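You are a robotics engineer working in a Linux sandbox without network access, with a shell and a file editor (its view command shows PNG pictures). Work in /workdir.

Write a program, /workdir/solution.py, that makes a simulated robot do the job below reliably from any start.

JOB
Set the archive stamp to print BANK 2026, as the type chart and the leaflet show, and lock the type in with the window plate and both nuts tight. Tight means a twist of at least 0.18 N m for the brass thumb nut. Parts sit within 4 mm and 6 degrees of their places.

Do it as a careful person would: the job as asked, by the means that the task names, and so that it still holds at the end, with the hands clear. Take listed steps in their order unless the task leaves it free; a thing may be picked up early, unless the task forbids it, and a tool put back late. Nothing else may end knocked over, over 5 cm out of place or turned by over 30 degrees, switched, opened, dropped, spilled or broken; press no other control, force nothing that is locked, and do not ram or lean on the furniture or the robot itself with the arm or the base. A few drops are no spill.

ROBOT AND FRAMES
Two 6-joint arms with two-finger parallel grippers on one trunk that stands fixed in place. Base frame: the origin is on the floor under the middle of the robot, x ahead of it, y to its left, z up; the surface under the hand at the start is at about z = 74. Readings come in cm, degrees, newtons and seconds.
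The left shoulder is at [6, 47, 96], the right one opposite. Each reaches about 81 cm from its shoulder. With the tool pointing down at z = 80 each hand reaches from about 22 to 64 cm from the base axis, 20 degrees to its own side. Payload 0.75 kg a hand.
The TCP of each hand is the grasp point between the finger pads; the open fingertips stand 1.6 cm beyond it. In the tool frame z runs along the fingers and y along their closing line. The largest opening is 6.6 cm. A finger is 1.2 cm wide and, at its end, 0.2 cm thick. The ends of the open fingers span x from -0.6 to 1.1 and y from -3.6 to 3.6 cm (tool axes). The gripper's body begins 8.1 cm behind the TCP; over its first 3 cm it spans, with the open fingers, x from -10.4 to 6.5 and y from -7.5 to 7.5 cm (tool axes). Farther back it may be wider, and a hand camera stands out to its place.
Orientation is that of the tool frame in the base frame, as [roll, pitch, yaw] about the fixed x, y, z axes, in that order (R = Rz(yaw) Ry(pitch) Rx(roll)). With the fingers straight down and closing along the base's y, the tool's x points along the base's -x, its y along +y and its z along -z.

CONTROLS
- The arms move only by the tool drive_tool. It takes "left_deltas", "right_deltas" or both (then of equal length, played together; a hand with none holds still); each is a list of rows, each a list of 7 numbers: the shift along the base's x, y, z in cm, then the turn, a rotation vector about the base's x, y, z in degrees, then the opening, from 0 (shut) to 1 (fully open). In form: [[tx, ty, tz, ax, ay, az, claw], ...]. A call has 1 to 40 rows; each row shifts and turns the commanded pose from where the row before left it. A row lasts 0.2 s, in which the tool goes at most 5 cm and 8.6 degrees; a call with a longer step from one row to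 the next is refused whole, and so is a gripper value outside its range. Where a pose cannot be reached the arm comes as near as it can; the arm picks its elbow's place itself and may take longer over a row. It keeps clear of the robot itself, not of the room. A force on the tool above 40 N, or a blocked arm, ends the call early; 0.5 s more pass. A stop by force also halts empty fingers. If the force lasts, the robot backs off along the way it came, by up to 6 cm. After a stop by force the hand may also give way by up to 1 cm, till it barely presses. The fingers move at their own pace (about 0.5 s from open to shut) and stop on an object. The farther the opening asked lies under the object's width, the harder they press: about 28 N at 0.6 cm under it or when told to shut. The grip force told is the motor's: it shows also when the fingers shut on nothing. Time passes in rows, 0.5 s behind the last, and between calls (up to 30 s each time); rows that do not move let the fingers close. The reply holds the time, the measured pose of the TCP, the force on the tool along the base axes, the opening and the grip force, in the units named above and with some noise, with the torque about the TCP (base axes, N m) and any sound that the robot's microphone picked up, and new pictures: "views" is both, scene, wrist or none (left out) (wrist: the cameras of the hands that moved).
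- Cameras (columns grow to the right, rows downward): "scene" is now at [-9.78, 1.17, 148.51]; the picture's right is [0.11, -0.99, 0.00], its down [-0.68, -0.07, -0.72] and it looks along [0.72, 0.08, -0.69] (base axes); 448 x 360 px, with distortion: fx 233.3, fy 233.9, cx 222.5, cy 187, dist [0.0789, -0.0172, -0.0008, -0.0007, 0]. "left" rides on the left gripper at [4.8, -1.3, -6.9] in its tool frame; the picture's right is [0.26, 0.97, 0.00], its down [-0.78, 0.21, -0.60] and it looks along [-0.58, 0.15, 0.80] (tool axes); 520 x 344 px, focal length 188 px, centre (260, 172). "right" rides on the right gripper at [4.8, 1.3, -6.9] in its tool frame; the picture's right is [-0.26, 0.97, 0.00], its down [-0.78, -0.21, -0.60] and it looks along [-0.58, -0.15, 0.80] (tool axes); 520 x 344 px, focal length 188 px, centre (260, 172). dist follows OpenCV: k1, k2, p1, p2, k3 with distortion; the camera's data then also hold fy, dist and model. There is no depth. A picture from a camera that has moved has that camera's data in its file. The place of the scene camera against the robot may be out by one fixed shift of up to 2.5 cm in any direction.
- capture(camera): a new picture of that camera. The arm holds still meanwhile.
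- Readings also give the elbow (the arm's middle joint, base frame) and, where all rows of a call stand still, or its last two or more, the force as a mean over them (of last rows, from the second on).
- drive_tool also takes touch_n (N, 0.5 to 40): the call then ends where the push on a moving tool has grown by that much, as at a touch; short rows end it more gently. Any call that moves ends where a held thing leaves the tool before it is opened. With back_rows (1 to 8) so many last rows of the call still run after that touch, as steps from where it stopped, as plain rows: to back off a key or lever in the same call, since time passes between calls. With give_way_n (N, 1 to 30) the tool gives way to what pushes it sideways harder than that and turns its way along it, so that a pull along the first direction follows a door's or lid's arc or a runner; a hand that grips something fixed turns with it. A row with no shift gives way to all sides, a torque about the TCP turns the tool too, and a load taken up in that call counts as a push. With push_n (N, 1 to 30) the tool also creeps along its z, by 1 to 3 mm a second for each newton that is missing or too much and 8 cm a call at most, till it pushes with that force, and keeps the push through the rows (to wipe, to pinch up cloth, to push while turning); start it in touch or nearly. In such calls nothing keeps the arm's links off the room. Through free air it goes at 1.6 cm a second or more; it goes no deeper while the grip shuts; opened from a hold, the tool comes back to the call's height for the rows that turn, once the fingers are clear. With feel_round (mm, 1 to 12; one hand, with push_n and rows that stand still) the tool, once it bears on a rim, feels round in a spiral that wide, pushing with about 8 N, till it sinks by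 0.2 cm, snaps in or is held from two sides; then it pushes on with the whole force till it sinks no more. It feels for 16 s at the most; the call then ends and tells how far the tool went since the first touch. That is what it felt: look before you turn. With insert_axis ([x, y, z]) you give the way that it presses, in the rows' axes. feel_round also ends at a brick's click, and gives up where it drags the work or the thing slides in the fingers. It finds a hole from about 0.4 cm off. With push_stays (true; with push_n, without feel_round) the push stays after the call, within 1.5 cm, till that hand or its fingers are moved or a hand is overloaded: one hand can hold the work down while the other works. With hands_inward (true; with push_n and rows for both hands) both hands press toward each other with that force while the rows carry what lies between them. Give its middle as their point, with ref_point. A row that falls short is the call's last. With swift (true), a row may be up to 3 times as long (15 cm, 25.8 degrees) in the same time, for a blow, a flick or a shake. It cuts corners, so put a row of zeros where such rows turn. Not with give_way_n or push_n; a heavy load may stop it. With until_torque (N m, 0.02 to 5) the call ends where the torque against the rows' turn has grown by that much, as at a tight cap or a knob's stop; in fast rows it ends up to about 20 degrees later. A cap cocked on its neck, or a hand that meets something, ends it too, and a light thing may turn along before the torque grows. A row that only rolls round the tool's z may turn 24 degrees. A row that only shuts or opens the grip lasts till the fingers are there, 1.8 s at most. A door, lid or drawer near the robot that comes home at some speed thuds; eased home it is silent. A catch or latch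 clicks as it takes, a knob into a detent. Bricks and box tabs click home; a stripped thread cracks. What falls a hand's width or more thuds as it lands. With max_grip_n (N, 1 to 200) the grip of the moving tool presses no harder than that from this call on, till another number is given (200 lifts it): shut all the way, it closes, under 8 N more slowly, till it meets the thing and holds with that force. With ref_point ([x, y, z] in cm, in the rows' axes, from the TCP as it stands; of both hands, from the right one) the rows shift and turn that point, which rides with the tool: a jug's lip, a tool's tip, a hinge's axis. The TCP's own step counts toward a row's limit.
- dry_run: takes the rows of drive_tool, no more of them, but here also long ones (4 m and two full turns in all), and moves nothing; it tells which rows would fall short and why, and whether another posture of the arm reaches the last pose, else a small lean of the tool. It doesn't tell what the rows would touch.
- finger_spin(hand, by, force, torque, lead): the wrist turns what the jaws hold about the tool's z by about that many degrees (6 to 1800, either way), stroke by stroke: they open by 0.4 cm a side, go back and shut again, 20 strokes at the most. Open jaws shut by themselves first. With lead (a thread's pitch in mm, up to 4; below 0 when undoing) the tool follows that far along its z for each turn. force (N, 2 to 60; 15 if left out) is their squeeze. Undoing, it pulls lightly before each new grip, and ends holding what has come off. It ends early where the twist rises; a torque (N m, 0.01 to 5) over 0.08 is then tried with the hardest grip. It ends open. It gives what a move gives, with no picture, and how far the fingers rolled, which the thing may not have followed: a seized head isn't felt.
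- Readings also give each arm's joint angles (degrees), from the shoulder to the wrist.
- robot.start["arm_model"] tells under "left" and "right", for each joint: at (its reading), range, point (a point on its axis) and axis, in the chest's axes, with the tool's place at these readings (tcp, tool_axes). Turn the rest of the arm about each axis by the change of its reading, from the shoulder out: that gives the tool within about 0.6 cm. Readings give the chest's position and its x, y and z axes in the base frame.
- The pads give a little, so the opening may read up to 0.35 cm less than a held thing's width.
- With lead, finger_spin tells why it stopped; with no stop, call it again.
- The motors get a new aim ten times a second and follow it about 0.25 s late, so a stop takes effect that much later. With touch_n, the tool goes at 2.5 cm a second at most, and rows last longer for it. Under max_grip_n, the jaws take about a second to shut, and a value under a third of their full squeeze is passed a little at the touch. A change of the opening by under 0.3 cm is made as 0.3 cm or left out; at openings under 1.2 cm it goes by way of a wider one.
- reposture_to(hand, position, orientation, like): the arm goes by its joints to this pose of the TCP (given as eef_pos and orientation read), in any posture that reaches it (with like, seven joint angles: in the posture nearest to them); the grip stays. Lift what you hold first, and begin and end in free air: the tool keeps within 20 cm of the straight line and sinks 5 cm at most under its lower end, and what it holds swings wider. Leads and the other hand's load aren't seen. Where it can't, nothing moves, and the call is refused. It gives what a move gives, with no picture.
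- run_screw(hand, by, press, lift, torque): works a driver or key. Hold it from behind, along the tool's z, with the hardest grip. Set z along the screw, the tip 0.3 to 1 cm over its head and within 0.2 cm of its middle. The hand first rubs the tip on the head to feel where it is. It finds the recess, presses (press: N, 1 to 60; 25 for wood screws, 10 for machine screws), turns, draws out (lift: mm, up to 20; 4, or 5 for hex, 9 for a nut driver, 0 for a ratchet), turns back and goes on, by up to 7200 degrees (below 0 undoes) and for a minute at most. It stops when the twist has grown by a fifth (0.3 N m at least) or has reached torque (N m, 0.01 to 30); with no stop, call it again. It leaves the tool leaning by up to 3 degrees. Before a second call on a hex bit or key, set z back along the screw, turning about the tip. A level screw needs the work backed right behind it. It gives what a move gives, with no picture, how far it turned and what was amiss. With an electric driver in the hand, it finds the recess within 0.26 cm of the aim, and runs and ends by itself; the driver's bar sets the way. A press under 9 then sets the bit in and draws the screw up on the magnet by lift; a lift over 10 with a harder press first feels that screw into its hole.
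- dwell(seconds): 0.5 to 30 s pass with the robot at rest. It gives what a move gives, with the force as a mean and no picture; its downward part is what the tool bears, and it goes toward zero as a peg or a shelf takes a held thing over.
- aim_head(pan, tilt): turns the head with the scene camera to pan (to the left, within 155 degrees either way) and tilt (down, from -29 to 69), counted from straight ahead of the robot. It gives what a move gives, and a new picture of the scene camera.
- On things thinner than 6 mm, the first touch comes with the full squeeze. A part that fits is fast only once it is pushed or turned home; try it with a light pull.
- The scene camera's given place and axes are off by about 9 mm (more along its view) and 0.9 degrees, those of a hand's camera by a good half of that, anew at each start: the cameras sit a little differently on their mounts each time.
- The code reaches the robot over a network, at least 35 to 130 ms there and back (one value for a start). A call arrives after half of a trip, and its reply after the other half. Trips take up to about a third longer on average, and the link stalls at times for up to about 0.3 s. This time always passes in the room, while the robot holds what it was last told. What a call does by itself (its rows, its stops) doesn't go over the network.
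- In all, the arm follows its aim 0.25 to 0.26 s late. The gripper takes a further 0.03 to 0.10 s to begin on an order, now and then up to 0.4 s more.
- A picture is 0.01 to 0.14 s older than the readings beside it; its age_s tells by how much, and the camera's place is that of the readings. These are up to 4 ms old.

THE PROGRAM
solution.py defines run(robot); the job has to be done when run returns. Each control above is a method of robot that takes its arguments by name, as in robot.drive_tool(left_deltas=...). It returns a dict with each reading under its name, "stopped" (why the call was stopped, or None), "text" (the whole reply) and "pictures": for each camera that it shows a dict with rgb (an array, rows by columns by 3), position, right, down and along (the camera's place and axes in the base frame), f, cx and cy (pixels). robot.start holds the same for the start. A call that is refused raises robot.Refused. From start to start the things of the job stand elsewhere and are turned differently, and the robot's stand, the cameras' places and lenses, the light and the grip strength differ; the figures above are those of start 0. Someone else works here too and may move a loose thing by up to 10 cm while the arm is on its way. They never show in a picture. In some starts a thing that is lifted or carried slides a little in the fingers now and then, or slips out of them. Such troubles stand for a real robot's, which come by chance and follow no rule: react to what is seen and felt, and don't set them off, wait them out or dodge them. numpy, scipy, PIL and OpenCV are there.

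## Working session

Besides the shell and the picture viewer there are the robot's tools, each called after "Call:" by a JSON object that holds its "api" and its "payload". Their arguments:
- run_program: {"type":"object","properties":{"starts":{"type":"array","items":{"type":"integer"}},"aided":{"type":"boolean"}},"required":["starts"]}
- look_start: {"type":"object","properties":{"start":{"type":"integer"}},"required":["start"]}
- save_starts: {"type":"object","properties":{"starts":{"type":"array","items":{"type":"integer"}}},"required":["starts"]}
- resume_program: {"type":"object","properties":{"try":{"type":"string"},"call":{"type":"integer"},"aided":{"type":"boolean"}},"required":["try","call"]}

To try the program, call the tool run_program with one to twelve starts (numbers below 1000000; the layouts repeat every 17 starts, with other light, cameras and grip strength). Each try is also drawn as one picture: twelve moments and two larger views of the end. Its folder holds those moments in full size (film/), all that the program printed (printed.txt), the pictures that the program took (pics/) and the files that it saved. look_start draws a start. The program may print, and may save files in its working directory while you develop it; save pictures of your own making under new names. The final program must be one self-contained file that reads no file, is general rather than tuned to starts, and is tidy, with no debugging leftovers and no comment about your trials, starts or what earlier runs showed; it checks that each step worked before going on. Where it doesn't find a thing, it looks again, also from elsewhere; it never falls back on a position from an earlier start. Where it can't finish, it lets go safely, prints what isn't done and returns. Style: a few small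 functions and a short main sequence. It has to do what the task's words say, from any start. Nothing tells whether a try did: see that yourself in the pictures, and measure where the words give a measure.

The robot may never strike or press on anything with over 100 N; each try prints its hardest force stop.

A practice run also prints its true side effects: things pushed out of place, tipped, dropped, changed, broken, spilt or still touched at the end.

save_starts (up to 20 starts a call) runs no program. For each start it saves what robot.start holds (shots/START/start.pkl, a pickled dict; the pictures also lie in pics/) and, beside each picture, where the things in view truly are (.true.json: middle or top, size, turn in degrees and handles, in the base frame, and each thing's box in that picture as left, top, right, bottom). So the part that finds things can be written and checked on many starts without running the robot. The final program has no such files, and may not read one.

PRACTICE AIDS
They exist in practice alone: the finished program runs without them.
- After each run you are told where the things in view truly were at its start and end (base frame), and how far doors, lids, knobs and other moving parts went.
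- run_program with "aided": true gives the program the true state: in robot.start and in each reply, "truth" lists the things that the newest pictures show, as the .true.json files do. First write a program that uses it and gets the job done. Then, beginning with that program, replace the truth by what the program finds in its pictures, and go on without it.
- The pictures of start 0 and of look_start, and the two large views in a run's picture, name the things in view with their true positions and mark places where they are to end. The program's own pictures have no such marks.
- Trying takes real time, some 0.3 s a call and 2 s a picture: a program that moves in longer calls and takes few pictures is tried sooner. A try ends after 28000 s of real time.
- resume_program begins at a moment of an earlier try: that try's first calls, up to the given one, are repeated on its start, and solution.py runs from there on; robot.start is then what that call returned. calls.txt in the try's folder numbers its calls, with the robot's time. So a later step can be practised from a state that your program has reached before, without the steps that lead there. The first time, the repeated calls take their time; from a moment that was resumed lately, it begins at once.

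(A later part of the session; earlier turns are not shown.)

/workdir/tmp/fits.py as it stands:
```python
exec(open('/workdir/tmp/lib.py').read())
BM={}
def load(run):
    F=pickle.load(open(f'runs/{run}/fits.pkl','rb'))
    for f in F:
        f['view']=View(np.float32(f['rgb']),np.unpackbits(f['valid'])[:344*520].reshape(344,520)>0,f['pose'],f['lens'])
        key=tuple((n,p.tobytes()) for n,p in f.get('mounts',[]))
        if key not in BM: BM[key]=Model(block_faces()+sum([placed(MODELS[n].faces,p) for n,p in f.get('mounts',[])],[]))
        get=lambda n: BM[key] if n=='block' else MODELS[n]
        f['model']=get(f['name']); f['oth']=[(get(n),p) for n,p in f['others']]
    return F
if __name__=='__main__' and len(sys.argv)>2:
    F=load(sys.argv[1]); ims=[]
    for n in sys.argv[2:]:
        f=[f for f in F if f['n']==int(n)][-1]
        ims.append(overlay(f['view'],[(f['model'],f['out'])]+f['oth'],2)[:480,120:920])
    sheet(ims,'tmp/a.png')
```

```bash
cd /workdir && cat src/c_vision.py src/c_where.py
```

```text
# ---------------------------------------------------------------- seeing: draw a model, compare it with the picture

CHANNELS = np.float32([[.2, .2, .2], [1, 0, -1], [.5, -1, .5]]).T  # brightness and two colour differences


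def blur(image, sigma):
    return cv2.GaussianBlur(image, (0, 0), sigma)


def grow(image, size):
    return cv2.dilate(image.astype(np.float32), np.ones((size, size)))


def in_front(corners, near=1.5):
    """The part of a polygon that lies before the lens."""
    kept = []
    for a, b in zip(np.roll(corners, 1, 0), corners):
        if (a[2] < near) != (b[2] < near):
            kept.append(a + (b - a) * (near - a[2]) / (b[2] - a[2]))
        if b[2] >= near:
            kept.append(b)
    return np.reshape(kept, (-1, 3))


def inside(corners, width, height):
    """Mask of the pixels whose middles lie in a polygon."""
    following, rows = np.roll(corners, 1, 0), np.arange(height)[:, None]
    row, edge = np.nonzero((corners[:, 1] <= rows) != (following[:, 1] <= rows))
    a, b = corners[edge], following[edge]
    column = a[:, 0] + (row - a[:, 1]) * (b[:, 0] - a[:, 0]) / (b[:, 1] - a[:, 1])
    cuts = np.sort(row * width + np.clip(np.ceil(column), 0, width).astype(int))
    return np.repeat(np.arange(len(cuts) + 1) % 2 == 1, np.diff(np.r_[0, cuts, width * height])).reshape(height, width)


class View:
    """A picture, the mask of its usable pixels, and the pose and lens (f, cx, cy) of its camera."""

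    def __init__(self, rgb, valid, pose, lens):
        self.rgb, self.valid, self.pose, self.lens = rgb, valid, pose, np.array(lens)
        self.size = np.array(valid.shape[::-1])

    def pixel(self, points):
        local = apply(inv(self.pose), points)
        return local[..., :2] / np.maximum(local[..., 2:], .5) * self.lens[0] + self.lens[1:]

    def ray(self, u, v):
        f, cx, cy = self.lens
        return np.stack([(u - cx) / f, (v - cy) / f, np.ones_like(u)], -1)

    def rays(self):
        return self.ray(*np.indices(self.valid.shape)[::-1])

    def sample(self, points):
        """The colours at a grid of points, and which of them are usable."""
        pixels = np.float32(self.pixel(points))
        rgb, valid = (cv2.remap(np.float32(a), pixels, None, cv2.INTER_LINEAR) for a in (self.rgb, self.valid))
        return rgb, valid > .99

    def shows(self, points):
        """The share of the points that fall on usable pixels."""
        return self.sample(points[None])[1].mean()

    def crop(self, points, step):
        """The surroundings of the points, shrunk by the factor step."""
        pixels = self.pixel(points)
        low = np.clip(pixels.min(0) - 7 * step, 0, self.size - 4 * step).astype(int)
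        size = np.maximum((np.minimum(pixels.max(0) + 7 * step, self.size) - low) // step, 4).astype(int)
        part = np.s_[low[1]:low[1] + size[1] * step, low[0]:low[0] + size[0] * step]
        rgb, valid = (cv2.resize(np.float32(a[part]), size, interpolation=cv2.INTER_AREA) for a in (self.rgb, self.valid))
        return View(rgb, valid > .99, self.pose, (self.lens + np.r_[0, .5 - low]) / step - (0, .5, .5))

    def overhead(self, middle, half, scale):
        """The square round a point, as if the camera looked straight down; scale is in pixels per cm."""
        pose, side = frame(self.pose[:3, 3], turn((180, 0, 0))), 2 * int(half * scale) + 1
        x, y, depth = apply(inv(pose), middle) * scale
        top = View(None, np.zeros((side, side)), pose, (depth, side // 2 - x, side // 2 - y))
        top.rgb, top.valid = self.sample(apply(pose, top.rays() * depth / scale))
        return top

    def draw(self, bodies, zoom):
        """For each pixel of the zoomed picture, the number of the face there (0: none) and its inverse depth."""
        size, (f, cx, cy) = self.size * zoom, (self.lens + (0, .5, .5)) * zoom - (0, .5, .5)
        faces, nearness = np.zeros(size[::-1], np.int32), np.zeros(size[::-1], np.float32)
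        across, down = np.float32((np.arange(size[0]) - cx) / f), np.float32((np.arange(size[1]) - cy) / f)
        number = 1
        for model, pose in bodies:
            local = inv(self.pose) @ pose
            points, normals = apply(local, model.points), model.normals @ local[:3, :3].T
            offsets = (normals * points[model.starts[:-1]]).sum(1)
            for i in np.flatnonzero(offsets < -.02):
                corners = points[model.starts[i]:model.starts[i + 1]]
                corners = corners if corners[:, 2].min() > 1.5 else in_front(corners)
                if len(corners) < 3:
                    continue
                pixels = corners[:, :2] / corners[:, 2:] * f + (cx, cy)
                (u0, v0), (u1, v1) = np.clip([pixels.min(0), pixels.max(0) + 2], 0, size).astype(int)
                if u0 < u1 and v0 < v1:
                    a, b, c = np.float32(normals[i] / offsets[i])
                    near = np.minimum(a * across[u0:u1] + (b * down[v0:v1, None] + c), np.float32(1 / corners[:, 2].min()))
                    hit = inside(pixels - (u0, v0), u1 - u0, v1 - v0) & (near > nearness[v0:v1, u0:u1])
                    np.copyto(nearness[v0:v1, u0:u1], near, where=hit)
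                    faces[v0:v1, u0:u1][hit] = number + i
            number += len(offsets)
        return faces, nearness

    def paint(self, faces, colours):
        return blur(cv2.resize(colours[faces], self.size, interpolation=cv2.INTER_AREA), .7)

    def detail(self, rgb):
        """Edges and fine marks, without the slow changes of light and shadow."""
        weight = np.float32(self.valid)
        fine, coarse = (blur(rgb * weight[..., None], s) / (blur(weight, s)[..., None] + 1e-3) for s in (.7, 2.5))
        return (fine - coarse) @ CHANNELS * weight[..., None]


def palette(bodies):
    return np.concatenate([np.float32([TABLE])] + [model.colours for model, _ in bodies])


def compare(view, bodies, colours, recolour):
    """How well the first body matches the view, and the normal equations for a step of its pose."""
    model, pose = bodies[0]
    faces, nearness = view.draw(bodies, 3)
    middles, nearness = faces[1::3, 1::3], nearness[1::3, 1::3]
    if recolour:
        miss, numbers = (view.rgb - view.paint(faces, colours))[view.valid], middles[view.valid]
        sums = np.stack([np.bincount(numbers, channel, len(colours)) for channel in miss.T], 1)
        colours += (sums + 3 * (palette(bodies) - colours)) / (np.bincount(numbers, minlength=len(colours)) + 3)[:, None]
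    drawn, seen = view.detail(view.paint(faces, colours)), view.detail(view.rgb)
    own = (middles > 0) & (middles <= len(model.colours))
    near, blocked = grow(nearness * own, 5), grow(nearness * ~own, 7)
    across, down = (cv2.Scharr(drawn, -1, *order, scale=1 / 32) for order in ((1, 0), (0, 1)))
    used = (blocked < near * 1.02) & (grow(~view.valid, 3) == 0) & ((across ** 2 + down ** 2 + drawn ** 2).sum(2) > 1)
    allowed = 20 + (.5 if recolour else 3) * blur((drawn ** 2).sum(2), 1.5)
    weight = 1 / (1 + blur(((seen - drawn) ** 2).sum(2), 1) / allowed)[used] / 400
    across, down, near, seen, drawn = across[used], down[used], near[used], seen[used], drawn[used]
    rays, local = view.ray(*np.nonzero(used)[::-1]), inv(view.pose) @ pose
    shifts = np.stack([-across, -down, across * rays[:, :1] + down * rays[:, 1:2]], 2) @ local[:3, :3]
    shifts *= view.lens[0] * near[:, None, None]
    turns = np.radians(np.cross(apply(inv(local), rays / near[:, None])[:, None], shifts))
    slopes = np.concatenate([shifts, turns], 2).reshape(-1, 6)
    weighted = slopes.T * np.repeat(weight, 3)
    score = (seen * drawn).sum() / np.sqrt(((seen ** 2).sum() + 500) * ((drawn ** 2).sum() + 500))
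    return score, weighted @ slopes, weighted @ (seen - drawn).ravel()


def fit(view, model, guess, slack, others=(), steps=(2, 1), start=None, recolour=True):
    """The score and pose of the best match near the guess; slack is how far that may be off, in the model's axes."""
    pose, prior = guess if start is None else start, np.diag(np.power(slack, -2.))
    for step in steps:
        part, colours = view.crop(apply(pose, model.points), step), palette([(model, pose), *others])
        for count in range(8):
            score, curvature, slope = compare(part, [(model, pose), *others], colours, recolour and step <= 2)
            change = np.linalg.solve(curvature + prior, slope + prior @ gap(np.eye(4), inv(pose) @ guess))
            pose = pose @ moved(np.eye(4), change)
            if count and change @ curvature @ change < .3:
                break
    return score, pose


def best(matches):
    return max(matches, key=lambda match: match[0])


def search(view, parts, guesses, reach, scale):
    """Slide each guess over the table to its best match. Returns the scores and poses, the best first."""
    points = np.concatenate([apply(guesses[0] @ offset, model.points) for model, offset in parts])
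    middle = (points.min(0) + points.max(0)) / 2
    half = norm(points - middle, axis=1).max() + 4 / scale
    stamp, area = view.overhead(middle, half, scale), view.overhead(middle, half + reach, scale)
    stamp.valid[:], seen, found = True, area.detail(area.rgb), []
    for guess in guesses:
        bodies = [(model, guess @ offset) for model, offset in parts]
        faces = stamp.draw(bodies, 2)[0]
        drawn = stamp.detail(stamp.paint(faces, palette(bodies)))
        energy = cv2.matchTemplate((seen ** 2).sum(2), grow(faces[::2, ::2] > 0, 5), cv2.TM_CCORR)
        scores = cv2.matchTemplate(seen, drawn, cv2.TM_CCORR) / np.sqrt((energy + .1 * (drawn ** 2).sum()) * (drawn ** 2).sum())
        _, score, _, place = cv2.minMaxLoc(scores)
        x, y = (np.array(place) - len(scores) // 2) / scale
        found.append((score, at(x, -y) @ guess))
    return sorted(found, key=lambda match: -match[0])


def hand_view(picture, pose):
    """The view of a hand's camera, with the colours scaled so that the table has its usual one."""
    rgb = np.float32(picture['rgb'])
    table = np.median(rgb[(rgb[..., 2] > 1.1 * rgb[..., 0]) & (rgb[..., 2] > 50)], 0)
    lens = picture['f'], picture['cx'] - .5, picture['cy'] - .5
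    return View(rgb * np.float32(TABLE / table), np.ones(rgb.shape[:2], bool), pose, lens)


def told_camera(picture):
    axes = Rotation.from_matrix(np.c_[picture['right'], picture['down'], picture['along']])
    return frame(picture['position'], axes.as_matrix())


def true_mount(picture, told_mount, width):
    """Where a camera sits on its tool, judged by where it shows the fingertips."""
    view = hand_view(picture, told_mount)
    light = view.rgb.max(2, keepdims=True)
    dark = np.percentile(light, 25)
    view.rgb = np.float32(BLACK + np.clip((light - dark - 8) / (100 - dark), 0, 1) * np.subtract(TABLE, BLACK))
    pixels, fingers = np.indices(view.valid.shape)[::-1].transpose(1, 2, 0), at(.06, .07, .21)
    for steps, radius in (((8, 4), 90), ((4, 2), 65), ((2, 1), 55)):
        tips = view.pixel(apply(fingers, [(0, -width / 2, 1.6), (0, width / 2, 1.6)]))
        view.valid = norm(pixels[:, :, None] - tips, axis=3).min(2) < radius
        _, fingers = fit(view, Model(finger_faces(width)), fingers, (.6, .6, .6, .1, .1, .1), steps=steps, recolour=False)
    return inv(fingers) @ view.pose


# ---------------------------------------------------------------- finding the things on the table

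MIDDLE = np.array([45, 10, TABLE_Z + 1.5])  # of the part of the table that the hands can reach
LOOSE = (1.5, 1.5, .4, 2, 2, 15)  # how far a thing's guessed pose may be off


class Thing:
    def __init__(self, name, pose, score=0.):
        self.name, self.pose, self.score, self.model = name, pose, score, MODELS[name]

    @property
    def body(self):
        return self.model, self.pose

    @property
    def points(self):
        return apply(self.pose, self.model.points)

    def span(self, grip):
        """How wide the thing is between the fingers of a tool at that pose in its frame."""
        if self.name in WIDTH:
            return 2.2 if abs(grip[0, 1]) > .7 else WIDTH[self.name]
        return 2.6 if self.name == 'nut' else 4.6

    def distance(self, places):
        """From places on the table to the thing's outline."""
        local = apply(inv(self.pose), places)[..., :2]
        return norm(np.maximum(abs(local) - abs(self.model.points[:, :2]).max(0), 0), axis=-1)

    def blocks(self, points, margin=.3):
        """Whether a point lies within the outline of what stands higher than it."""
        local, own = apply(inv(self.pose), points)[:, None], self.model.points
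        beyond = (own[:, 2:] > local[..., 2:] - margin) & (abs(own[:, :2]) > abs(local[..., :2]) - margin)
        return beyond.any(1).all(1).any()


def mosaic(views):
    """One view of the table from far above; each place comes from the camera that stood most nearly over it."""
    total, weights = 0, 1e-6
    for view in views:
        top = view.overhead(MIDDLE, 55, 4)
        weight = (top.valid * blur(np.float32(top.valid), 2) ** 8 / norm(top.rays(), axis=2) ** 10)[..., None]
        total, weights = total + top.rgb * weight, weights + weight
    return View(np.float32(total / weights), weights[..., 0] > 1e-4, at(*MIDDLE + (0, 0, 1000), roll=180), (4000, 220, 220))


def spots(top):
    """Small patches in the mosaic that are less blue than the table round them: their places, and the likely kind."""
    red, green, blue = np.where(top.valid[..., None], top.rgb, np.float32(TABLE)).transpose(2, 0, 1)
    warmth = (red - blue) / (red + blue + 20)
    ground = cv2.morphologyEx(warmth, cv2.MORPH_OPEN, np.ones((23, 23)))
    peaks, places = blur(warmth - ground, 2.5), apply(top.pose, top.rays() * 1000)
    for v, u in zip(*np.nonzero((peaks == grow(peaks, 13)) & (peaks > .03) & (ground < -.07) & (places[..., 0] < 76))):
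        r, g, b = cv2.getRectSubPix(top.rgb, (7, 7), (int(u), int(v))).mean((0, 1))
        yield places[v, u], 'spacer' if peaks[v, u] < .17 else 'nut' if g - b > .4 * (r - b) else 'type'


def read_face(view, pose):
    """The glyph that best matches the face of a type, and how well."""
    x, y = np.mgrid[-1.1:1.11:.1, -.9:.91:.1]
    face = view.sample(apply(pose, np.dstack([x, y, np.full_like(x, 2.6)])))[0][..., 1]
    signs = {name: blur(np.float32(glyph_picture(name)), 8)[10:191:10, 30:171:10] for name in STROKES}
    return max((cv2.matchTemplate(face, sign, cv2.TM_CCOEFF_NORMED).max(), name) for name, sign in signs.items())


def recognise(view, kind, place, others=()):
    """The type, spacer or nut that best explains the view near a place."""
    yaws = {'type': range(0, 360, 15), 'spacer': range(-90, 90, 15), 'nut': [0]}[kind]
    found = []
    for _, pose in search(view, [(MODELS[kind], at())], [at(*place[:2], TABLE_Z, yaw) for yaw in yaws], 1.5, 7)[:3]:
        _, pose = fit(view, MODELS[kind], pose, LOOSE, others, steps=(1,))
        legible, name = read_face(view, pose) if kind == 'type' else (1, kind)
        score, pose = fit(view, MODELS[name], pose, LOOSE, others, steps=(1,), recolour=False)
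        found.append(Thing(name, pose, score * legible * view.shows(apply(pose, MODELS[name].points)) ** .5))
    return max(found, key=lambda thing: thing.score)


def rest_under(plate):
    return MODELS['rest'], raised(plate, -REST_HEIGHT)


def find_plate(view, guess):
    """The pose of the plate on its rest. Its long rails match anywhere along their length, so try them all along."""
    def match(pose, steps):
        return fit(view, MODELS['plate'], pose, (1, 1, .3, 1, 1, 6), [rest_under(pose)], steps)

    _, rails = match(guess, (8, 4, 2))
    return best(match(rails @ at(y=y), (4, 2)) for y in range(-8, 9))[1]


def find_things(views):
    top, things = mosaic(views), []
    for name, parts in (('block', [(MODELS['block'], at())]), ('plate', [(MODELS['plate'], at(z=REST_HEIGHT)), (MODELS['rest'], at())])):
        score, pose = search(top, parts, [at(*MIDDLE[:2], TABLE_Z, yaw) for yaw in range(-90, 90, 3)], 35, 3)[0]
        things.append(Thing(name, pose @ parts[0][1], score))
        top.valid &= things[-1].distance(apply(top.pose, top.rays() * 1000)) > (0 if name == 'block' else 1.5)
    for place, kind in spots(top):
        hull = apply(at(*place[:2], TABLE_Z), np.r_[ring(2, 0), ring(1.5, 2.6)])
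        nearest = sorted(views, key=lambda view: norm(view.pose[:3, 3] - place) / (view.shows(hull) ** 3 + .01))
        things.append(max((recognise(view, kind, place) for view in nearest[:2]), key=lambda thing: thing.score))
    return things
```

```bash
cd /workdir && cat dev/log.py dev/r1.py dev/r2.py res.sh tmp/lg.sh tmp/nl.sh tmp/fr.py tmp/fz.py; ls runs/062_start110; for s in 106 107 108 109 110 111 112 113; do echo == $s; cat runs/062_start$s/printed.txt | head -20; done
```

```text
# ======== DEV ========
import pickle, time, os, builtins, traceback
np.set_printoptions(precision=2,suppress=True,linewidth=250,formatter={'float':'{:.2f}'.format})
exec(open('/workdir/dev/show.py').read()) if False else None
LOG=open('dev.txt','w'); FITS=[]; NPIC=[0]; CALLS=[0]; TRUTH={}; QUIET=[0]
def log(*a): builtins.print(f'[{CALLS[0]}]',*a,file=LOG,flush=True)
LOUD=('Trouble','Not done','The stamp','cpu')
def print(*a):
    log(*a)
    if str(a[0]).startswith(LOUD): builtins.print(f'[{CALLS[0]}]',*a)
class Spy:
    def __init__(s,r): s._r=r; s.start=r.start; s.Refused=r.Refused
    def __getattr__(s,n):
        f=getattr(s._r,n)
        def g(**k):
            r=f(**k); CALLS[0]+=1
            for sd in ('left','right'):
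                if sd+'_ft_force' in r and norm(r[sd+'_ft_force'])>24: log('   FORCE',sd,np.array(r[sd+'_ft_force']),n)
            if r.get('truth'): TRUTH['now']=r['truth']
            if n=='capture': TRUTH['cap']=r.get('truth')
            if r.get('stopped') or 'sound' in r['text']: log(n,'STOPPED',r.get('stopped'),r['text'].split('head pan')[-1][18:300].replace('\n',' | '))
            return r
        return g
def wrap(cls,name,after):
    f=getattr(cls,name)
    def g(s,*a,**k):
        r=f(s,*a,**k); after(s,r,*a,**k); return r
    setattr(cls,name,g)
wrap(Arm,'glide',lambda s,r,*g,**k: log(' ',s.side[0],'to',g[-1][:3,3],'off',-gap(s.pose,g[-1]),'w',s.width,'sag',s.sag,'fr',s.friction))
wrap(Arm,'align',lambda s,r,*a: log('   error',s.side[0],s.error))
wrap(Arm,'grip',lambda s,r,o: log('   grip',o,s.width))
wrap(Arm,'roll',lambda s,r,to,*a,**k: log('   roll',to,k,'->',r,'%.1f'%s.twist,'Tz',s.reply[s.side+'_torque'][2],'w',s.width,s.pose[:3,3]))
def _looked(s,v):
    t=TRUTH.get('cap')
    if t: log('   truth nuts',[(x['centre'],x['yaw'],x['tilt']) for x in t if x['name'].startswith('brass') and x['centre'][2]>76])
    NPIC[0]+=1; v.n=CALLS[0]
wrap(Arm,'look',_looked)
MOUNTS=[]
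wrap(Bench,'mount',lambda s,r,n,p: MOUNTS.append((n,p)))
def mname(o): return ([n for n,m in MODELS.items() if m is o]+['block'])[0]
_fit=fit
def fit(view,model,guess,slack,others=(),*a,**k):
    score,pose=_fit(view,model,guess,slack,others,*a,**k)
    name=[mname(model)]
    if name and hasattr(view,'n') and not QUIET[0]:
        log('   fit',name[0],'%.2f'%score,gap(at(),inv(guess)@pose))
        FITS.append(dict(n=view.n,name=name[0],rgb=np.uint8(np.clip(view.rgb,0,255)),valid=np.packbits(view.valid),pose=view.pose,lens=view.lens,guess=guess,slack=slack,out=pose,score=score,args=(a,k),
                         others=[(mname(o),p) for o,p in others],mounts=list(MOUNTS)))
    return score,pose
_recognise=recognise
def recognise(*a,**k):
    QUIET[0]+=1; t=_recognise(*a,**k); QUIET[0]-=1
    log('   recognise',t.name,'%.2f'%t.score,t.pose[:3,3],'%.0f'%heading(t.pose)); return t
_find_plate=find_plate
def find_plate(v,g):
    QUIET[0]+=1; p=_find_plate(v,g); QUIET[0]-=1
    log('   find_plate',gap(at(),inv(g)@p)); return p
_find_things=find_things
def find_things(views):
    pickle.dump([(np.uint8(np.clip(v.rgb,0,255)),v.valid,v.pose,v.lens) for v in views],open(f'survey{CALLS[0]}.pkl','wb'))
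    return _find_things(views)
def checkpoint(bench,tag):
    arms={a.side:{k:v for k,v in vars(a).items() if k not in ('robot','load','reply')} for a in (bench.left,bench.right)}
    pack=lambda L:[(t.name,t.pose,t.score) for t in L]
    pickle.dump(dict(arms=arms,load={a.side:pack([a.load] if a.load else []) for a in (bench.left,bench.right)},block=pack([bench.block]),mounted=MOUNTS,loose=pack(bench.loose),calls=CALLS[0],surveys=bench.surveys),open(f'state_{tag}.pkl','wb'))
    log('CHECKPOINT',tag)
def restore(robot,blob):
    d=pickle.loads(blob); b=Bench.__new__(Bench); un=lambda L:[Thing(*t) for t in L]
    for side,v in d['arms'].items():
        a=Arm.__new__(Arm); vars(a).update(v); a.robot=robot; a.load=(un(d['load'][side])+[None])[0]; setattr(b,side,a)
    b.arms=b.left,b.right; b.block=un(d['block'])[0]; b.mounted=[]; [b.mount(*m) for m in d['mounted']]; b.loose=un(d['loose']); b.surveys=d['surveys']; b.released=None; CALLS[0]=d['calls']
    return b
def finish():
    pickle.dump(FITS,open('fits.pkl','wb')); print('cpu %.0f s, pictures'%time.process_time(),NPIC[0])
def _state(s): return ('pose',s.pose[:3,3],'cmd-read',s.joints(s.command)-s.joints(s.reading),'sag',s.sag[1:3],'F',np.array(s.reply[s.side+'_ft_force']))
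def _wrapd(name):
    f=getattr(Arm,name)
    def g(s,*a,**k):
        p=s.pose; q=s.joints(s.reading); r=f(s,*a,**k)
        if name!='sway' or len(a[0])==2: log('   >',name,np.array(a[0]).ravel()[:3] if a else '','moved',gap(p,s.pose)[:3],'dq',(s.joints(s.reading)-q)[:5],*_state(s))
        return r
    setattr(Arm,name,g)
if 'VERBOSE' in globals():
    for _n in ('nudge','grip','roll','relax'): _wrapd(_n)
_attempt=attempt
NAMES=['0',*'123456789','p','n','m','N']; DONE=[0]
def attempt(bench,step,*a):
    r=_attempt(bench,step,*a)
    if r:
        if step is Bench.survey: log(' '.join('%s:%.2f'%(t.name,t.score) for t in bench.loose))
        checkpoint(bench,NAMES[DONE[0]]); DONE[0]+=1
    return r
_run=run
def run(robot):
    try: _run(Spy(robot))
    except Exception: builtins.print(traceback.format_exc())
    finish()
NAMES=['0',*'123456789','p','n','m','N','M']
def run(robot):
    robot=Spy(robot)
    try:
        bench=restore(robot,BLOB)
        for a in bench.arms: a.note(robot.start)
        steps=[*((set_type,name) for name in ROW),(set_plate,)]+[(set_nut,bench.left,1),(set_nut,bench.right,-1),(set_nut,bench.left,1)]
        for k in range(NAMES.index(TAG),len(steps)):
            if not attempt(bench,*steps[k]): builtins.print('GAVE UP'); break
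            checkpoint(bench,NAMES[k+1])
        clear_hands(bench)
    except Exception: builtins.print(traceback.format_exc())
    finish()
#!/bin/bash
# res.sh RUN TAG main.py : build a solution that resumes from a checkpoint
cd /workdir
python - "$1" "$2" <<'PY'
import sys,base64,pickle
b=open(f'runs/{sys.argv[1]}/state_{sys.argv[2]}.pkl','rb').read()
open('dev/blob.py','w').write(f"import base64\nBLOB=base64.b64decode({base64.b64encode(b)!r})\nTAG={sys.argv[2]!r}\n")
print('resume at call',pickle.loads(b)['calls'])
PY
cat src/*.py ${V:+dev/verbose.py} dev/log.py dev/blob.py $3 > solution.py; python -m py_compile solution.py
#!/bin/bash
# lg.sh RUN from to : compact log
awk -F'[][]' -v a=$2 -v b=$3 '$2>=a && $2<=b' /workdir/runs/$1/dev.txt | grep -v "fit block\|FORCE\|recognise spacer 0.[0-3]" | sed 's/ sag.*//; s/; the commanded pose.*//; s/  */ /g' | cut -c1-${4:-140}
#!/bin/bash
grep "nudge\|\]   nut \|NUT\|thread\|wring\|stroke\|Trouble\|STOPPED\|truth nuts\|CHECK" /workdir/runs/$1/dev.txt | grep -v "torque grew" | sed 's/; the commanded pose.*//; s/  */ /g; s/ dq .*//' | cut -c1-150
exec(open('tmp/fits.py').read().split('if __name__')[0])
# RUN:n,n -> raw pictures only, small
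ims=[]
for a in sys.argv[1:]:
    run,ns=a.split(':'); F=load(run)
    for n in ns.split(','):
        v=[f for f in F if f['n']==int(n)][0]['view']
        r=cv2.resize(np.clip(v.rgb*1.2,0,255).astype(np.uint8)[:280,100:420,::-1],None,fx=1.25,fy=1.25,interpolation=cv2.INTER_CUBIC).copy()
        cv2.putText(r,f'{run[4:]}:{n}',(4,16),0,.55,(0,255,255),1); ims.append(r)
sheet(ims,'tmp/a.png')
exec(open('tmp/fits.py').read().split('if __name__')[0])
# RUN:n,n -> zoom on the last fitted thing: raw and overlay
ims=[]
for a in sys.argv[1:]:
    run,ns=a.split(':'); F=load(run)
    for n in ns.split(','):
        fs=[f for f in F if f['n']==int(n) and f['name']!='block']; b=max(fs,key=lambda f:f['score']); v=b['view']
        c=v.pixel(apply(b['out'],(0,0,1))); u0,v0=np.clip(c-50,0,(420,244)).astype(int)
        raw=cv2.resize(np.clip(v.rgb*1.4,0,255).astype(np.uint8)[...,::-1],None,fx=4,fy=4,interpolation=cv2.INTER_CUBIC)
        s=np.s_[v0*4:v0*4+400,u0*4:u0*4+400]
        r=raw[s].copy(); cv2.putText(r,f'{run[4:]}:{n} {b["name"]} {b["score"]:.2f}',(4,16),0,.55,(0,255,255),1)
        ims+= [r,overlay(v,[(b['model'],b['out'])],4)[s]]
sheet(ims,'tmp/a.png')
calls.txt
dev.txt
film
film.png
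fits.pkl
pics
printed.txt
solution.py
state_0.pkl
state_1.pkl
state_2.pkl
state_3.pkl
state_4.pkl
state_5.pkl
state_6.pkl
state_7.pkl
state_8.pkl
state_9.pkl
state_N.pkl
state_m.pkl
state_n.pkl
state_p.pkl
survey44.pkl
== 106
[187] Trouble: spacer does not go into the channel.
[200] Trouble: spacer does not go into the channel.
[316] Trouble: 2 did not lie in its place.
[431] Trouble: stopped in row 8 (left hand): the held thing left the tool; the commanded pose is now the measured one.
[682] The stamp is set and locked.
[682] cpu 107 s, pictures 156
== 107
[601] The stamp is set and locked.
[601] cpu 89 s, pictures 125
== 108
[76] Trouble: the fingers missed A.
[251] Trouble: 2 is no longer where it was.
[411] Trouble: the left hand is held back.
[700] The stamp is set and locked.
[700] cpu 101 s, pictures 167
== 109
[74] Trouble: B did not lie in its place.
[253] Trouble: 0 is no longer where it was.
[450] Trouble: stopped in row 4 (right hand): the held thing left the tool; the commanded pose is now the measured one.
[719] The stamp is set and locked.
[719] cpu 100 s, pictures 177
== 110
[255] Trouble: 2 is not in the fingers as it should be.
[303] Trouble: 6 does not go into the channel.
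[315] Trouble: 6 does not go into the channel.
[622] The stamp is set and locked.
[622] cpu 101 s, pictures 132
== 111
[531] Trouble: stopped in row 2 (right hand): the force on the tool passed its limit at 40 N (the readings are from after the stop); the commanded pose is now the measured one.
[625] The stamp is set and locked.
[625] cpu 90 s, pictures 144
== 112
[586] The stamp is set and locked.
[586] cpu 87 s, pictures 122
== 113
[567] The stamp is set and locked.
[567] cpu 90 s, pictures 122
```

```bash
cd /workdir && echo 106; tmp/lg.sh 062_start106 405 450 170; echo; echo 109; tmp/lg.sh 062_start109 425 470 170
```

```text
106
[405] error l [-0.46 -0.45 -0.29 2.31 -1.82 -0.71]
[406] l to [32.00 47.01 91.00] off [0.13 -0.09 0.61 0.10 -1.52 -0.33] w 5.92
[407] r to [58.06 -8.25 82.21] off [-0.22 -0.09 -0.97 -0.56 0.70 0.03] w 4.18
[408] recognise nut 0.87 [61.62 -5.78 73.58] -1
[408] fit nut 0.92 [-0.00 -0.00 -0.41 -0.00 0.36 -0.82]
[408] error r [0.30 -0.48 0.31 2.67 1.25 0.03]
[409] r to [59.63 -6.94 78.82] off [-0.19 0.06 -0.35 0.04 0.02 -0.09] w 4.18
[410] fit nut 0.93 [0.02 -0.02 0.07 -0.15 0.61 -2.33]
[410] error r [0.26 -0.49 0.21 2.79 0.63 0.04]
[411] r to [61.25 -6.03 75.85] off [-0.13 0.04 0.00 0.13 0.08 0.25] w 4.18
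[412] grip 0 2.45
[413] r to [61.15 -6.02 79.32] off [-0.12 -0.19 -0.85 -0.75 0.71 -0.01] w 2.45
[414] r to [32.54 0.73 77.32] off [0.03 0.22 0.23 0.22 -0.18 -0.18] w 2.45
[415] fit nut 0.93 [0.26 -0.03 -0.09 -0.24 -1.05 0.01]
[416] r to [32.33 0.64 75.43] off [0.14 0.26 0.52 0.79 -0.47 0.01] w 2.45
[418] grip 4.25 4.25
[419] r to [30.64 -0.07 79.34] off [0.10 0.30 0.35 0.68 -0.30 0.14] w 4.25
[420] r to [32.00 -46.99 91.00] off [0.31 -0.03 0.84 0.39 -2.06 -0.06] w 4.25
[421] l to [33.30 1.39 83.45] off [-0.01 0.16 -0.73 0.37 0.29 0.37] w 4.22
[422] recognise nut 0.88 [31.97 2.28 73.92] -5
[422] fit nut 0.88 [0.00 0.01 -0.07 -0.28 0.06 -0.74]
[422] error l [-0.47 -0.49 -0.22 2.58 -1.90 -0.71]
[423] l to [32.06 2.34 79.45] off [0.08 0.11 -0.05 0.05 -0.13 -0.03] w 4.22
[424] fit nut 0.83 [0.13 -0.10 -0.00 0.43 -0.31 -2.13]
[424] error l [-0.44 -0.45 -0.22 2.19 -1.55 -0.71]
[425] l to [32.18 2.22 75.95] off [-0.16 0.22 -0.26 0.59 0.41 0.06] w 4.22
[426] l to [32.18 2.22 75.95] off [0.05 -0.05 -0.04 0.13 0.03 -0.24] w 4.22
[427] grip 0 2.48
[428] l to [32.21 2.09 79.47] off [-0.02 -0.01 -0.17 0.18 0.10 -0.10] w 2.48
[430] drive_tool STOPPED stopped in row 8 (left hand): the held thing left the tool
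[431] Trouble: stopped in row 8 (left hand): the held thing left the tool
[432] grip 1.4 1.39
[433] grip 5.65 5.64
[434] l to [32.00 47.01 91.00] off [0.00 0.02 0.62 0.09 -1.14 0.19] w 1.39
[435] r to [24.00 0.00 89.50] off [-0.11 -0.18 -0.68 -0.22 0.05 -0.37] w 5.64
[437] r to [33.00 -0.00 89.50] off [-0.16 -0.03 -0.35 -0.71 0.03 0.13] w 5.64
[439] r to [41.05 -1.32 89.54] off [-0.03 -0.20 -0.11 0.03 0.14 0.22] w 5.64
[441] r to [48.26 -2.99 89.32] off [0.01 0.03 -0.05 -0.25 0.13 0.18] w 5.64
[443] r to [54.66 -4.83 88.48] off [-0.11 -0.19 -0.09 -0.21 0.17 -0.03] w 5.64
[445] r to [57.85 -20.16 89.58] off [0.20 0.10 -0.06 0.31 -0.23 -0.23] w 5.64
[447] r to [51.00 -19.00 89.50] off [-0.11 -0.04 0.12 0.09 0.03 0.03] w 5.64
[449] r to [42.00 -19.00 89.50] off [0.13 -0.01 0.23 -0.11 0.03 0.03] w 5.64

109
[425] l to [45.13 12.36 80.24] off [0.32 0.06 0.12 -0.05 -0.81 0.11] w 4.52
[425] plate [-0.50 -0.26 1.52 9.00] [-0.18 -0.18 1.47 0.34 8.19 0.11]
[426] l to [45.12 12.46 80.18] off [0.15 -0.02 0.00 -0.12 -0.20 -0.00] w 4.52
[426] plate [-0.35 -0.16 1.27] [-0.20 -0.17 1.28 -0.12 -0.20 -0.00]
[427] l to [45.37 12.54 79.88] off [-0.00 -0.10 -0.07 -0.12 -0.20 -0.00] w 4.52
[427] plate [-0.10 -0.06 0.97] [-0.10 -0.16 0.91 -0.12 -0.20 -0.00]
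[428] l to [45.36 12.44 79.52] off [-0.04 0.06 -0.04 0.19 0.08 -0.01] w 4.52
[428] plate [-0.10 -0.16 0.61] [-0.15 -0.10 0.57 0.19 0.08 -0.01]
[430] wiggled [-0.08 -0.05 0.09]
[431] l to [45.39 12.56 78.91] off [0.01 -0.03 0.09 0.08 -0.11 -0.21] w 4.52
[431] plate [-0.08 -0.05 0.00] [-0.08 -0.07 0.08 0.08 -0.11 -0.21]
[433] wiggled [-0.10 -0.09 0.09]
[435] grip 5.92 5.91
[436] l to [45.35 12.51 83.07] off [0.12 -0.12 -0.04 -0.21 -0.19 0.00] w 5.91
[437] l to [42.34 10.01 85.00] off [0.01 -0.05 0.24 -0.24 -0.20 0.17] w 5.91
[438] error l [0.52 0.37 -0.09 -0.48 2.41 0.12]
[438] fit plate 0.76 [-0.07 0.06 0.10 0.04 0.15 0.04]
[438] fit plate 0.69 [0.04 0.20 0.06 -0.05 0.12 0.03]
[438] fit plate 0.87 [-0.04 0.04 -0.37 0.14 0.17 0.18]
[438] fit plate 0.60 [-0.17 0.11 -0.11 -0.52 -0.20 0.76]
[438] fit plate 0.42 [0.04 0.12 0.26 -0.56 -0.01 -1.49]
[438] fit plate 0.34 [0.09 0.21 -0.01 -0.95 -0.03 -0.39]
[438] SET plate 0.93 [-0.04 0.04 0.08 0.15 0.16 0.18]
[438] CHECKPOINT p
[439] l to [45.85 21.29 84.10] off [0.13 0.06 0.07 0.21 0.17 -0.23] w 5.91
[440] error l [1.05 0.07 -0.26 -0.31 2.53 0.60]
[441] l to [32.01 47.00 91.00] off [0.27 0.09 0.65 -0.01 -1.57 0.22] w 5.91
[442] r to [55.06 -4.58 82.50] off [-0.33 -0.30 -1.31 -0.99 1.41 -0.02] w 4.19
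[443] r to [55.06 -4.58 82.50] off [-0.11 -0.14 -0.66 -0.56 0.26 -0.00] w 4.19
[444] recognise nut 0.84 [57.60 -1.62 73.74] 2
[444] fit nut 0.85 [-0.06 -0.03 -0.20 -0.70 -1.30 1.96]
[444] error r [0.30 -0.16 -0.18 0.69 1.97 0.02]
[445] r to [56.13 -3.12 78.97] off [-0.01 -0.08 -0.32 0.11 0.34 -0.07] w 4.19
[446] fit nut 0.88 [0.06 -0.03 0.10 -0.72 -0.54 0.53]
[446] error r [0.34 -0.21 -0.28 1.37 2.56 0.03]
[447] r to [57.34 -1.97 75.88] off [-0.02 -0.02 -0.18 0.07 0.16 -0.03] w 4.19
[448] grip 0 2.44
[449] drive_tool STOPPED stopped in row 4 (right hand): the held thing left the tool
[450] Trouble: stopped in row 4 (right hand): the held thing left the tool
[451] grip 6.6 6.6
[452] grip 1.4 1.39
[453] r to [57.13 -2.16 82.49] off [-0.05 -0.04 -0.32 -0.06 -0.06 -0.05] w 1.39
[454] r to [24.00 -6.00 86.50] off [0.23 0.38 0.72 0.87 -0.64 -0.11] w 1.39
[456] r to [33.00 -6.00 86.50] off [-0.34 -0.06 -0.20 -0.13 0.06 0.00] w 1.39
[458] r to [42.00 -6.00 86.50] off [0.00 -0.15 -0.20 -0.13 0.17 -0.10] w 1.39
[460] r to [50.05 -6.91 86.58] off [-0.13 0.15 -0.13 -0.06 0.20 0.25] w 1.39
[462] r to [56.91 -8.44 86.37] off [0.04 -0.17 0.06 -0.49 0.25 -0.14] w 1.39
[464] r to [60.00 -25.00 86.50] off [0.02 0.12 -0.21 0.48 -0.54 0.19] w 1.39
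[466] r to [51.00 -25.00 86.50] off [0.33 0.24 0.18 0.06 -0.33 -0.41] w 1.39
[468] r to [42.00 -25.00 86.50] off [0.10 -0.05 0.37 0.27 -0.44 -0.01] w 1.39
[470] r to [33.00 -25.00 86.50] off [0.05 -0.01 0.24 0.18 -0.34 0.09] w 1.39
```

```bash
cd /workdir && echo 108; tmp/lg.sh 062_start108 62 80 170; tmp/lg.sh 062_start108 398 420 170; echo; echo 111; tmp/lg.sh 062_start111 515 545 170
```

```text
108
[62] l to [44.46 3.15 79.84] off [0.02 0.17 0.35 0.17 0.11 0.04] w 2.08
[62] type [0.00 -0.50 -0.10 0.00] [0.01 -0.32 0.25]
[63] l to [44.46 3.35 79.44] off [0.04 -0.10 0.69 -0.31 -0.19 -0.22] w 2.09
[63] above 0.19
[65] grip 3.4899999999999998 3.49
[66] l to [44.47 3.89 83.83] off [-0.05 -0.01 -0.37 0.19 0.39 0.13] w 3.49
[67] error l [-0.63 -0.66 -0.68 2.10 -1.43 -0.05]
[67] fit B 0.94 [-0.02 -0.12 0.02 1.02 1.94 -0.62]
[67] fit B 0.94 [-0.00 0.32 -0.17 3.20 2.02 -0.39]
[67] fit B 0.19 [0.06 0.06 0.03 -0.13 -0.79 1.52]
[67] fit B 0.47 [0.23 -0.09 -0.28 1.44 -4.48 -2.79]
[67] fit B 0.25 [-0.09 -0.02 -0.05 0.39 1.15 5.83]
[67] fit B 0.44 [-0.07 -0.04 -0.19 0.43 -2.50 -1.54]
[67] SET B 1.00 [-0.01 -0.12 0.02 0.96 1.97 -0.62]
[67] CHECKPOINT 1
[68] l to [54.87 5.00 83.16] off [-0.01 -0.00 0.09 0.19 -0.23 -0.10] w 3.8
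[69] recognise A 0.81 [55.85 0.70 73.92] -1
[69] fit A 0.91 [-0.01 0.04 -0.01 0.59 1.28 -0.02]
[69] error l [-0.84 -0.56 -0.73 1.49 -2.70 -0.02]
[70] l to [55.25 2.96 79.77] off [0.21 0.06 0.06 -0.27 -0.22 0.02] w 3.8
[71] fit A 0.90 [-0.04 -0.03 -0.04 0.34 0.15 -0.32]
[71] error l [-0.85 -0.53 -0.70 1.14 -2.85 -0.01]
[72] l to [55.69 1.14 76.80] off [-0.12 0.14 0.08 0.02 -0.00 0.17] w 3.8
[73] l to [55.69 1.14 76.80] off [-0.31 0.22 -0.31 0.28 0.52 0.13] w 3.8
[74] l to [55.69 1.14 76.80] off [-0.50 0.41 -0.73 0.65 0.99 0.35] w 3.8
[75] l to [55.69 1.14 76.80] off [-0.45 0.45 -0.85 0.75 0.94 0.61] w 3.8
[76] grip 0 0.0
[76] Trouble: the fingers missed A.
[77] grip 1.4 1.4
[78] l to [55.07 1.44 80.00] off [-0.56 0.34 -0.93 0.98 1.58 -0.23] w 1.4
[79] grip 6.6 6.6
[80] l to [32.01 46.99 91.00] off [0.21 0.10 0.62 0.41 0.24 0.63] w 1.4
[398] recognise 6 0.82 [32.15 0.28 73.87] 1
[398] fit 6 0.93 [0.05 0.07 0.09 0.52 0.29 0.54]
[398] error l [-0.99 -0.30 -0.72 0.42 -2.44 -0.15]
[399] l to [32.20 0.25 80.40] off [-0.18 0.22 -0.15 0.45 0.46 0.09] w 3.78
[400] l to [32.20 0.25 80.40] off [0.04 -0.12 -0.07 0.16 -0.14 0.17] w 3.78
[401] fit 6 0.91 [0.00 0.08 0.01 0.05 -0.07 0.12]
[401] error l [-0.98 -0.29 -0.72 0.37 -2.37 -0.15]
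[402] l to [32.20 0.33 76.90] off [-0.08 -0.03 0.08 0.11 -0.07 0.15] w 3.78
[403] grip 0 2.08
[404] l to [32.10 0.27 80.28] off [-0.02 0.04 -0.63 0.30 0.20 -0.09] w 2.08
[405] l to [43.95 14.07 84.80] off [0.11 0.04 0.17 -0.24 0.10 -0.25] w 2.08
[406] error l [-0.84 -0.39 -0.53 0.18 -1.94 -0.39]
[406] fit 6 0.82 [-0.00 -0.14 -0.15 0.56 -0.02 -0.04]
[407] l to [43.93 17.24 81.44] off [0.15 -0.09 0.92 -0.26 -0.59 0.11] w 2.08
[408] l to [43.93 17.24 81.44] off [0.25 -0.11 0.78 -0.64 -0.90 -0.29] w 2.1
[409] l to [43.93 17.24 81.44] off [0.27 -0.12 0.73 -0.65 -0.80 -0.20] w 2.1
[410] l to [43.93 17.24 81.44] off [-0.09 0.15 -0.81 0.42 0.42 0.18] w 2.1
[411] Trouble: the left hand is held back.
[412] l to [43.86 17.43 84.64] off [-0.03 0.19 -0.01 -0.00 -0.20 0.21] w 2.1
[413] grip 5.279999999999999 5.28
[414] l to [43.93 14.24 84.94] off [-0.01 -0.05 0.07 0.13 -0.08 -0.00] w 2.1
[415] error l [-0.78 -0.96 -0.72 1.21 -1.76 -0.23]
[415] fit 6 0.85 [-0.01 0.00 0.11 -1.20 0.31 0.17]
[416] l to [43.95 17.18 81.33] off [0.11 -0.13 0.21 -0.24 -0.12 -0.17] w 2.09
[417] l to [43.95 17.18 81.33] off [0.07 0.08 -0.00 0.05 -0.23 0.34] w 2.09
[418] error l [-1.01 -0.49 -0.29 1.17 -1.93 -0.85]
[418] fit 6 0.79 [0.00 0.00 -0.00 -0.10 0.11 0.07]
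[419] l to [43.96 16.52 81.13] off [-0.11 0.14 -0.06 0.09 0.02 0.16] w 2.09
[419] type [0.40 -0.15 1.10 10.00] [0.29 -0.00 1.04]
[420] l to [43.96 16.52 79.78] off [-0.13 0.02 0.57 0.08 0.02 0.26] w 2.08
[420] type [0.40 -0.15 -0.25 10.00] [0.27 -0.12 0.32]

111
[516] grip 0 2.42
[516] nut 0.78 [-0.00 -0.00 0.01] [0.10 0.06 0.14] 2.42
[517] roll 165 {'until_torque': 0.13} -> False 164.7 Tz 0.03 w 2.44 [44.50 -0.60 80.10]
[517] stroke False 165 0.21
[518] grip 3.8 3.84
[519] roll -165 {} -> False -164.4 Tz 0.02 w 3.84 [44.45 -0.50 80.23]
[520] fit nut 0.77 [0.00 0.01 -0.00 -0.19 0.08 0.00]
[520] error r [-0.17 0.85 -0.15 -0.96 2.09 -0.53]
[524] grip 0 2.42
[524] nut 0.77 [0.00 0.01 -0.00] [-0.09 -0.06 0.08] 2.42
[525] drive_tool STOPPED stopped in row 3 (right hand): the torque grew by the amount asked
[526] roll 165 {'until_torque': 0.13} -> True -145.7 Tz -0.06 w 2.42 [44.57 -0.47 79.93]
[526] stroke True -146 0.12
[527] grip 3.8 3.83
[528] roll -25 {} -> False -28.2 Tz 0.68 w 3.92 [45.17 -2.42 79.36]
[529] fit nut 0.72 [0.24 0.13 -0.00 -0.03 0.05 -0.00]
[529] error r [-0.41 0.72 -0.15 -0.96 2.09 -0.53]
[530] drive_tool STOPPED stopped in row 2 (right hand): the force on the tool passed its limit at 40 N (the readings are from after the stop)
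[531] Trouble: stopped in row 2 (right hand): the force on the tool passed its limit at 40 N (the readings are from after the stop)
[532] grip 5.21 5.21
[533] grip 5.23 5.21
[534] r to [45.00 -2.94 83.12] off [-0.16 -0.11 -0.15 -0.48 0.54 0.23] w 5.22
[535] r to [24.00 0.00 89.50] off [0.01 0.09 0.37 0.35 -0.21 0.09] w 5.22
[537] r to [33.00 -0.00 89.50] off [-0.09 -0.10 -0.29 0.05 0.09 -0.01] w 5.22
[539] r to [41.52 -0.66 89.54] off [-0.05 -0.06 0.06 -0.29 0.05 -0.05] w 5.22
[541] r to [48.81 -2.40 89.44] off [0.00 0.09 -0.02 0.00 -0.05 0.16] w 5.22
[543] r to [55.23 -4.31 88.76] off [-0.08 -0.04 0.16 -0.03 0.10 -0.10] w 5.22
[545] r to [58.57 -19.77 89.60] off [0.15 -0.05 -0.10 -0.21 -0.23 0.09] w 5.22
```

```bash
cd /workdir && sed -n '520,536p' runs/062_start111/calls.txt | cut -c1-400; awk -F'[][]' '$2>=520 && $2<=533' runs/062_start111/dev.txt | cut -c1-250
```

```text
520 973.9 s capture
521 974.9 s drive_tool
522 975.9 s drive_tool
523 976.9 s drive_tool
524 978.2 s drive_tool
525 979.6 s drive_tool
526 980.4 s reposture_to
527 982.6 s drive_tool
528 984.4 s drive_tool
529 984.5 s capture
530 985.8 s drive_tool
531 986.6 s reposture_to
532 988.0 s drive_tool
533 989.8 s drive_tool
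534 991.2 s drive_tool
535 996.4 s drive_tool
536 996.5 s capture
[520]    fit nut 0.77 [0.00 0.01 -0.00 -0.19 0.08 0.00]
[520]    error r [-0.17 0.85 -0.15 -0.96 2.09 -0.53]
[524]    grip 0 2.42
[524]   nut 0.77 [0.00 0.01 -0.00] [-0.09 -0.06 0.08] 2.42
[525] drive_tool STOPPED stopped in row 3 (right hand): the torque grew by the amount asked; the commanded pose is now the measured one 5] | stopped in row 3 (right hand): the torque grew by the amount asked; the commanded pose is now the measured on
[526]    roll 165 {'until_torque': 0.13} -> True -145.7 Tz -0.06 w 2.42 [44.57 -0.47 79.93]
[526]   stroke True -146 0.12
[527]    grip 3.8 3.83
[528]    roll -25 {} -> False -28.2 Tz 0.68 w 3.92 [45.17 -2.42 79.36]
[529]    fit nut 0.72 [0.24 0.13 -0.00 -0.03 0.05 -0.00]
[529]    error r [-0.41 0.72 -0.15 -0.96 2.09 -0.53]
[530] drive_tool STOPPED stopped in row 2 (right hand): the force on the tool passed its limit at 40 N (the readings are from after the stop); the commanded pose is now the measured one 5] | stops so far: 1, the hardest at 40 N | stopped in row 2 (ri
[531] Trouble: stopped in row 2 (right hand): the force on the tool passed its limit at 40 N (the readings are from after the stop); the commanded pose is now the measured one.
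[532]    grip 5.21 5.21
[533]    grip 5.23 5.21
```

```bash
cd /workdir && python tmp/fr.py 062_start111:520,529 062_start108:69,71 && echo ok
```

```text
ok
```

View /workdir/tmp/a.png

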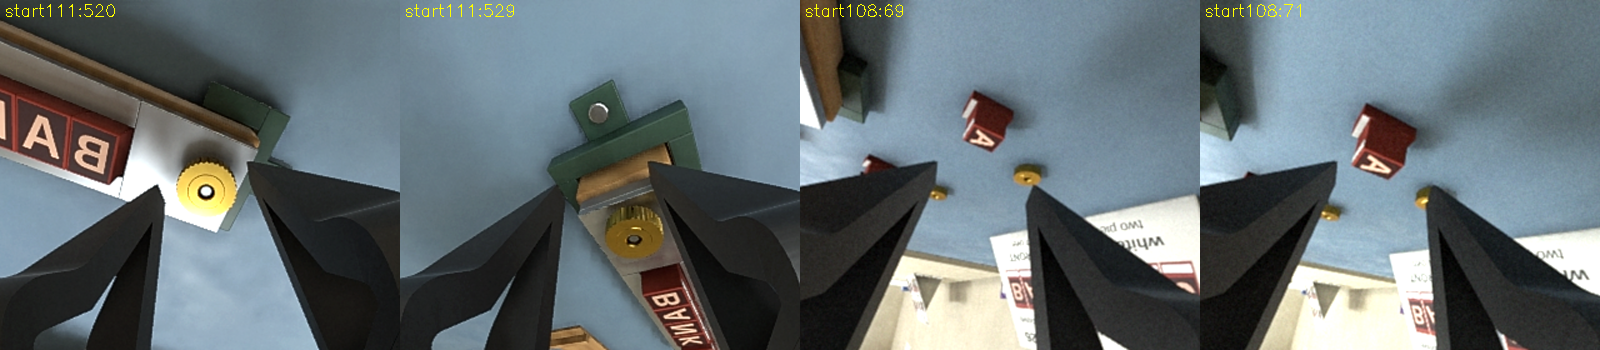

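```bash
cd /workdir && for f in runs/*/dev.txt; do n=$(grep -c "STOPPED.*left the tool" $f); if [ $n -gt 0 ]; then echo "== $f"; grep -B14 "STOPPED.*left the tool" $f | grep "recognise\|fit [A-Z0-9nsp]\|STOPPED\|grip 0" | sed 's/; the comm.*//' | cut -c1-110 | tail -4; fi; done 2>/dev/null | head -120; ls -d runs/* | wc -l
```

```text
== runs/015_start1/dev.txt
[385] drive_tool {} STOPPED stopped in row 6 (left hand): the held thing left the tool
== runs/018_start1/dev.txt
[402]    grip 0 2.46
[407]    grip 0 2.46
[412]    grip 0 2.46
[413] drive_tool {'until_torque': 0.15} STOPPED stopped in row 8 (left hand): the held thing left the tool
== runs/035_start1/dev.txt
[456] drive_tool STOPPED stopped in row 15 (right hand): the held thing left the tool
== runs/037_start1/dev.txt
[369]    fit nut 0.72 [0.02 -0.02 0.01 -0.07 0.12 0.00]
[379]    grip 0 2.46
[380] drive_tool STOPPED stopped in row 12 (right hand): the held thing left the tool
== runs/039_start1/dev.txt
[457] drive_tool STOPPED stopped in row 3 (right hand): the held thing left the tool
== runs/041_start11/dev.txt
[380]    fit plate 0.80 [0.00 0.03 0.01 -0.05 -0.13 0.01]
[389] drive_tool STOPPED stopped in row 16 (left hand): the held thing left the tool
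== runs/041_start7/dev.txt
[165]    fit spacer 0.83 [0.00 -0.03 0.17 0.07 -0.14 -0.05]
[167]    fit spacer 0.80 [0.11 0.03 -0.02 0.20 -0.08 0.25]
[169]    grip 0 2.11
[171] drive_tool STOPPED stopped in row 19 (left hand): the held thing left the tool
== runs/051_start4/dev.txt
[420]    fit nut 0.76 [-.01 .01 -.00 -.14 .13 .01]
[422]    grip 0 2.49
[428] drive_tool STOPPED stopped in row 1 (right hand): the held thing left the tool
== runs/055_start4/dev.txt
[510]    grip 0 2.46
[515]    fit nut 0.68 [0.01 -0.03 -0.00 0.00 0.07 0.00]
[518]    grip 0 2.52
[519] drive_tool STOPPED stopped in row 4 (right hand): the held thing left the tool
== runs/057_start101/dev.txt
[522]    fit nut 0.94 [0.01 -0.01 -0.11 0.08 0.28 0.52]
[524]    fit nut 0.93 [0.05 0.02 -0.02 0.17 -0.05 0.87]
[526]    grip 0 2.44
[527] drive_tool STOPPED stopped in row 4 (left hand): the held thing left the tool
== runs/057_start105/dev.txt
[668]    fit nut 0.77 [-0.07 -0.01 0.01 -0.12 0.12 0.01]
[673]    grip 0 2.46
[674] drive_tool STOPPED stopped in row 4 (right hand): the held thing left the tool
== runs/062_start106/dev.txt
[422]    fit nut 0.88 [0.00 0.01 -0.07 -0.28 0.06 -0.74]
[424]    fit nut 0.83 [0.13 -0.10 -0.00 0.43 -0.31 -2.13]
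[427]    grip 0 2.48
[430] drive_tool STOPPED stopped in row 8 (left hand): the held thing left the tool
== runs/062_start109/dev.txt
[444]    fit nut 0.85 [-0.06 -0.03 -0.20 -0.70 -1.30 1.96]
[446]    fit nut 0.88 [0.06 -0.03 0.10 -0.72 -0.54 0.53]
[448]    grip 0 2.44
[449] drive_tool STOPPED stopped in row 4 (right hand): the held thing left the tool
108
```

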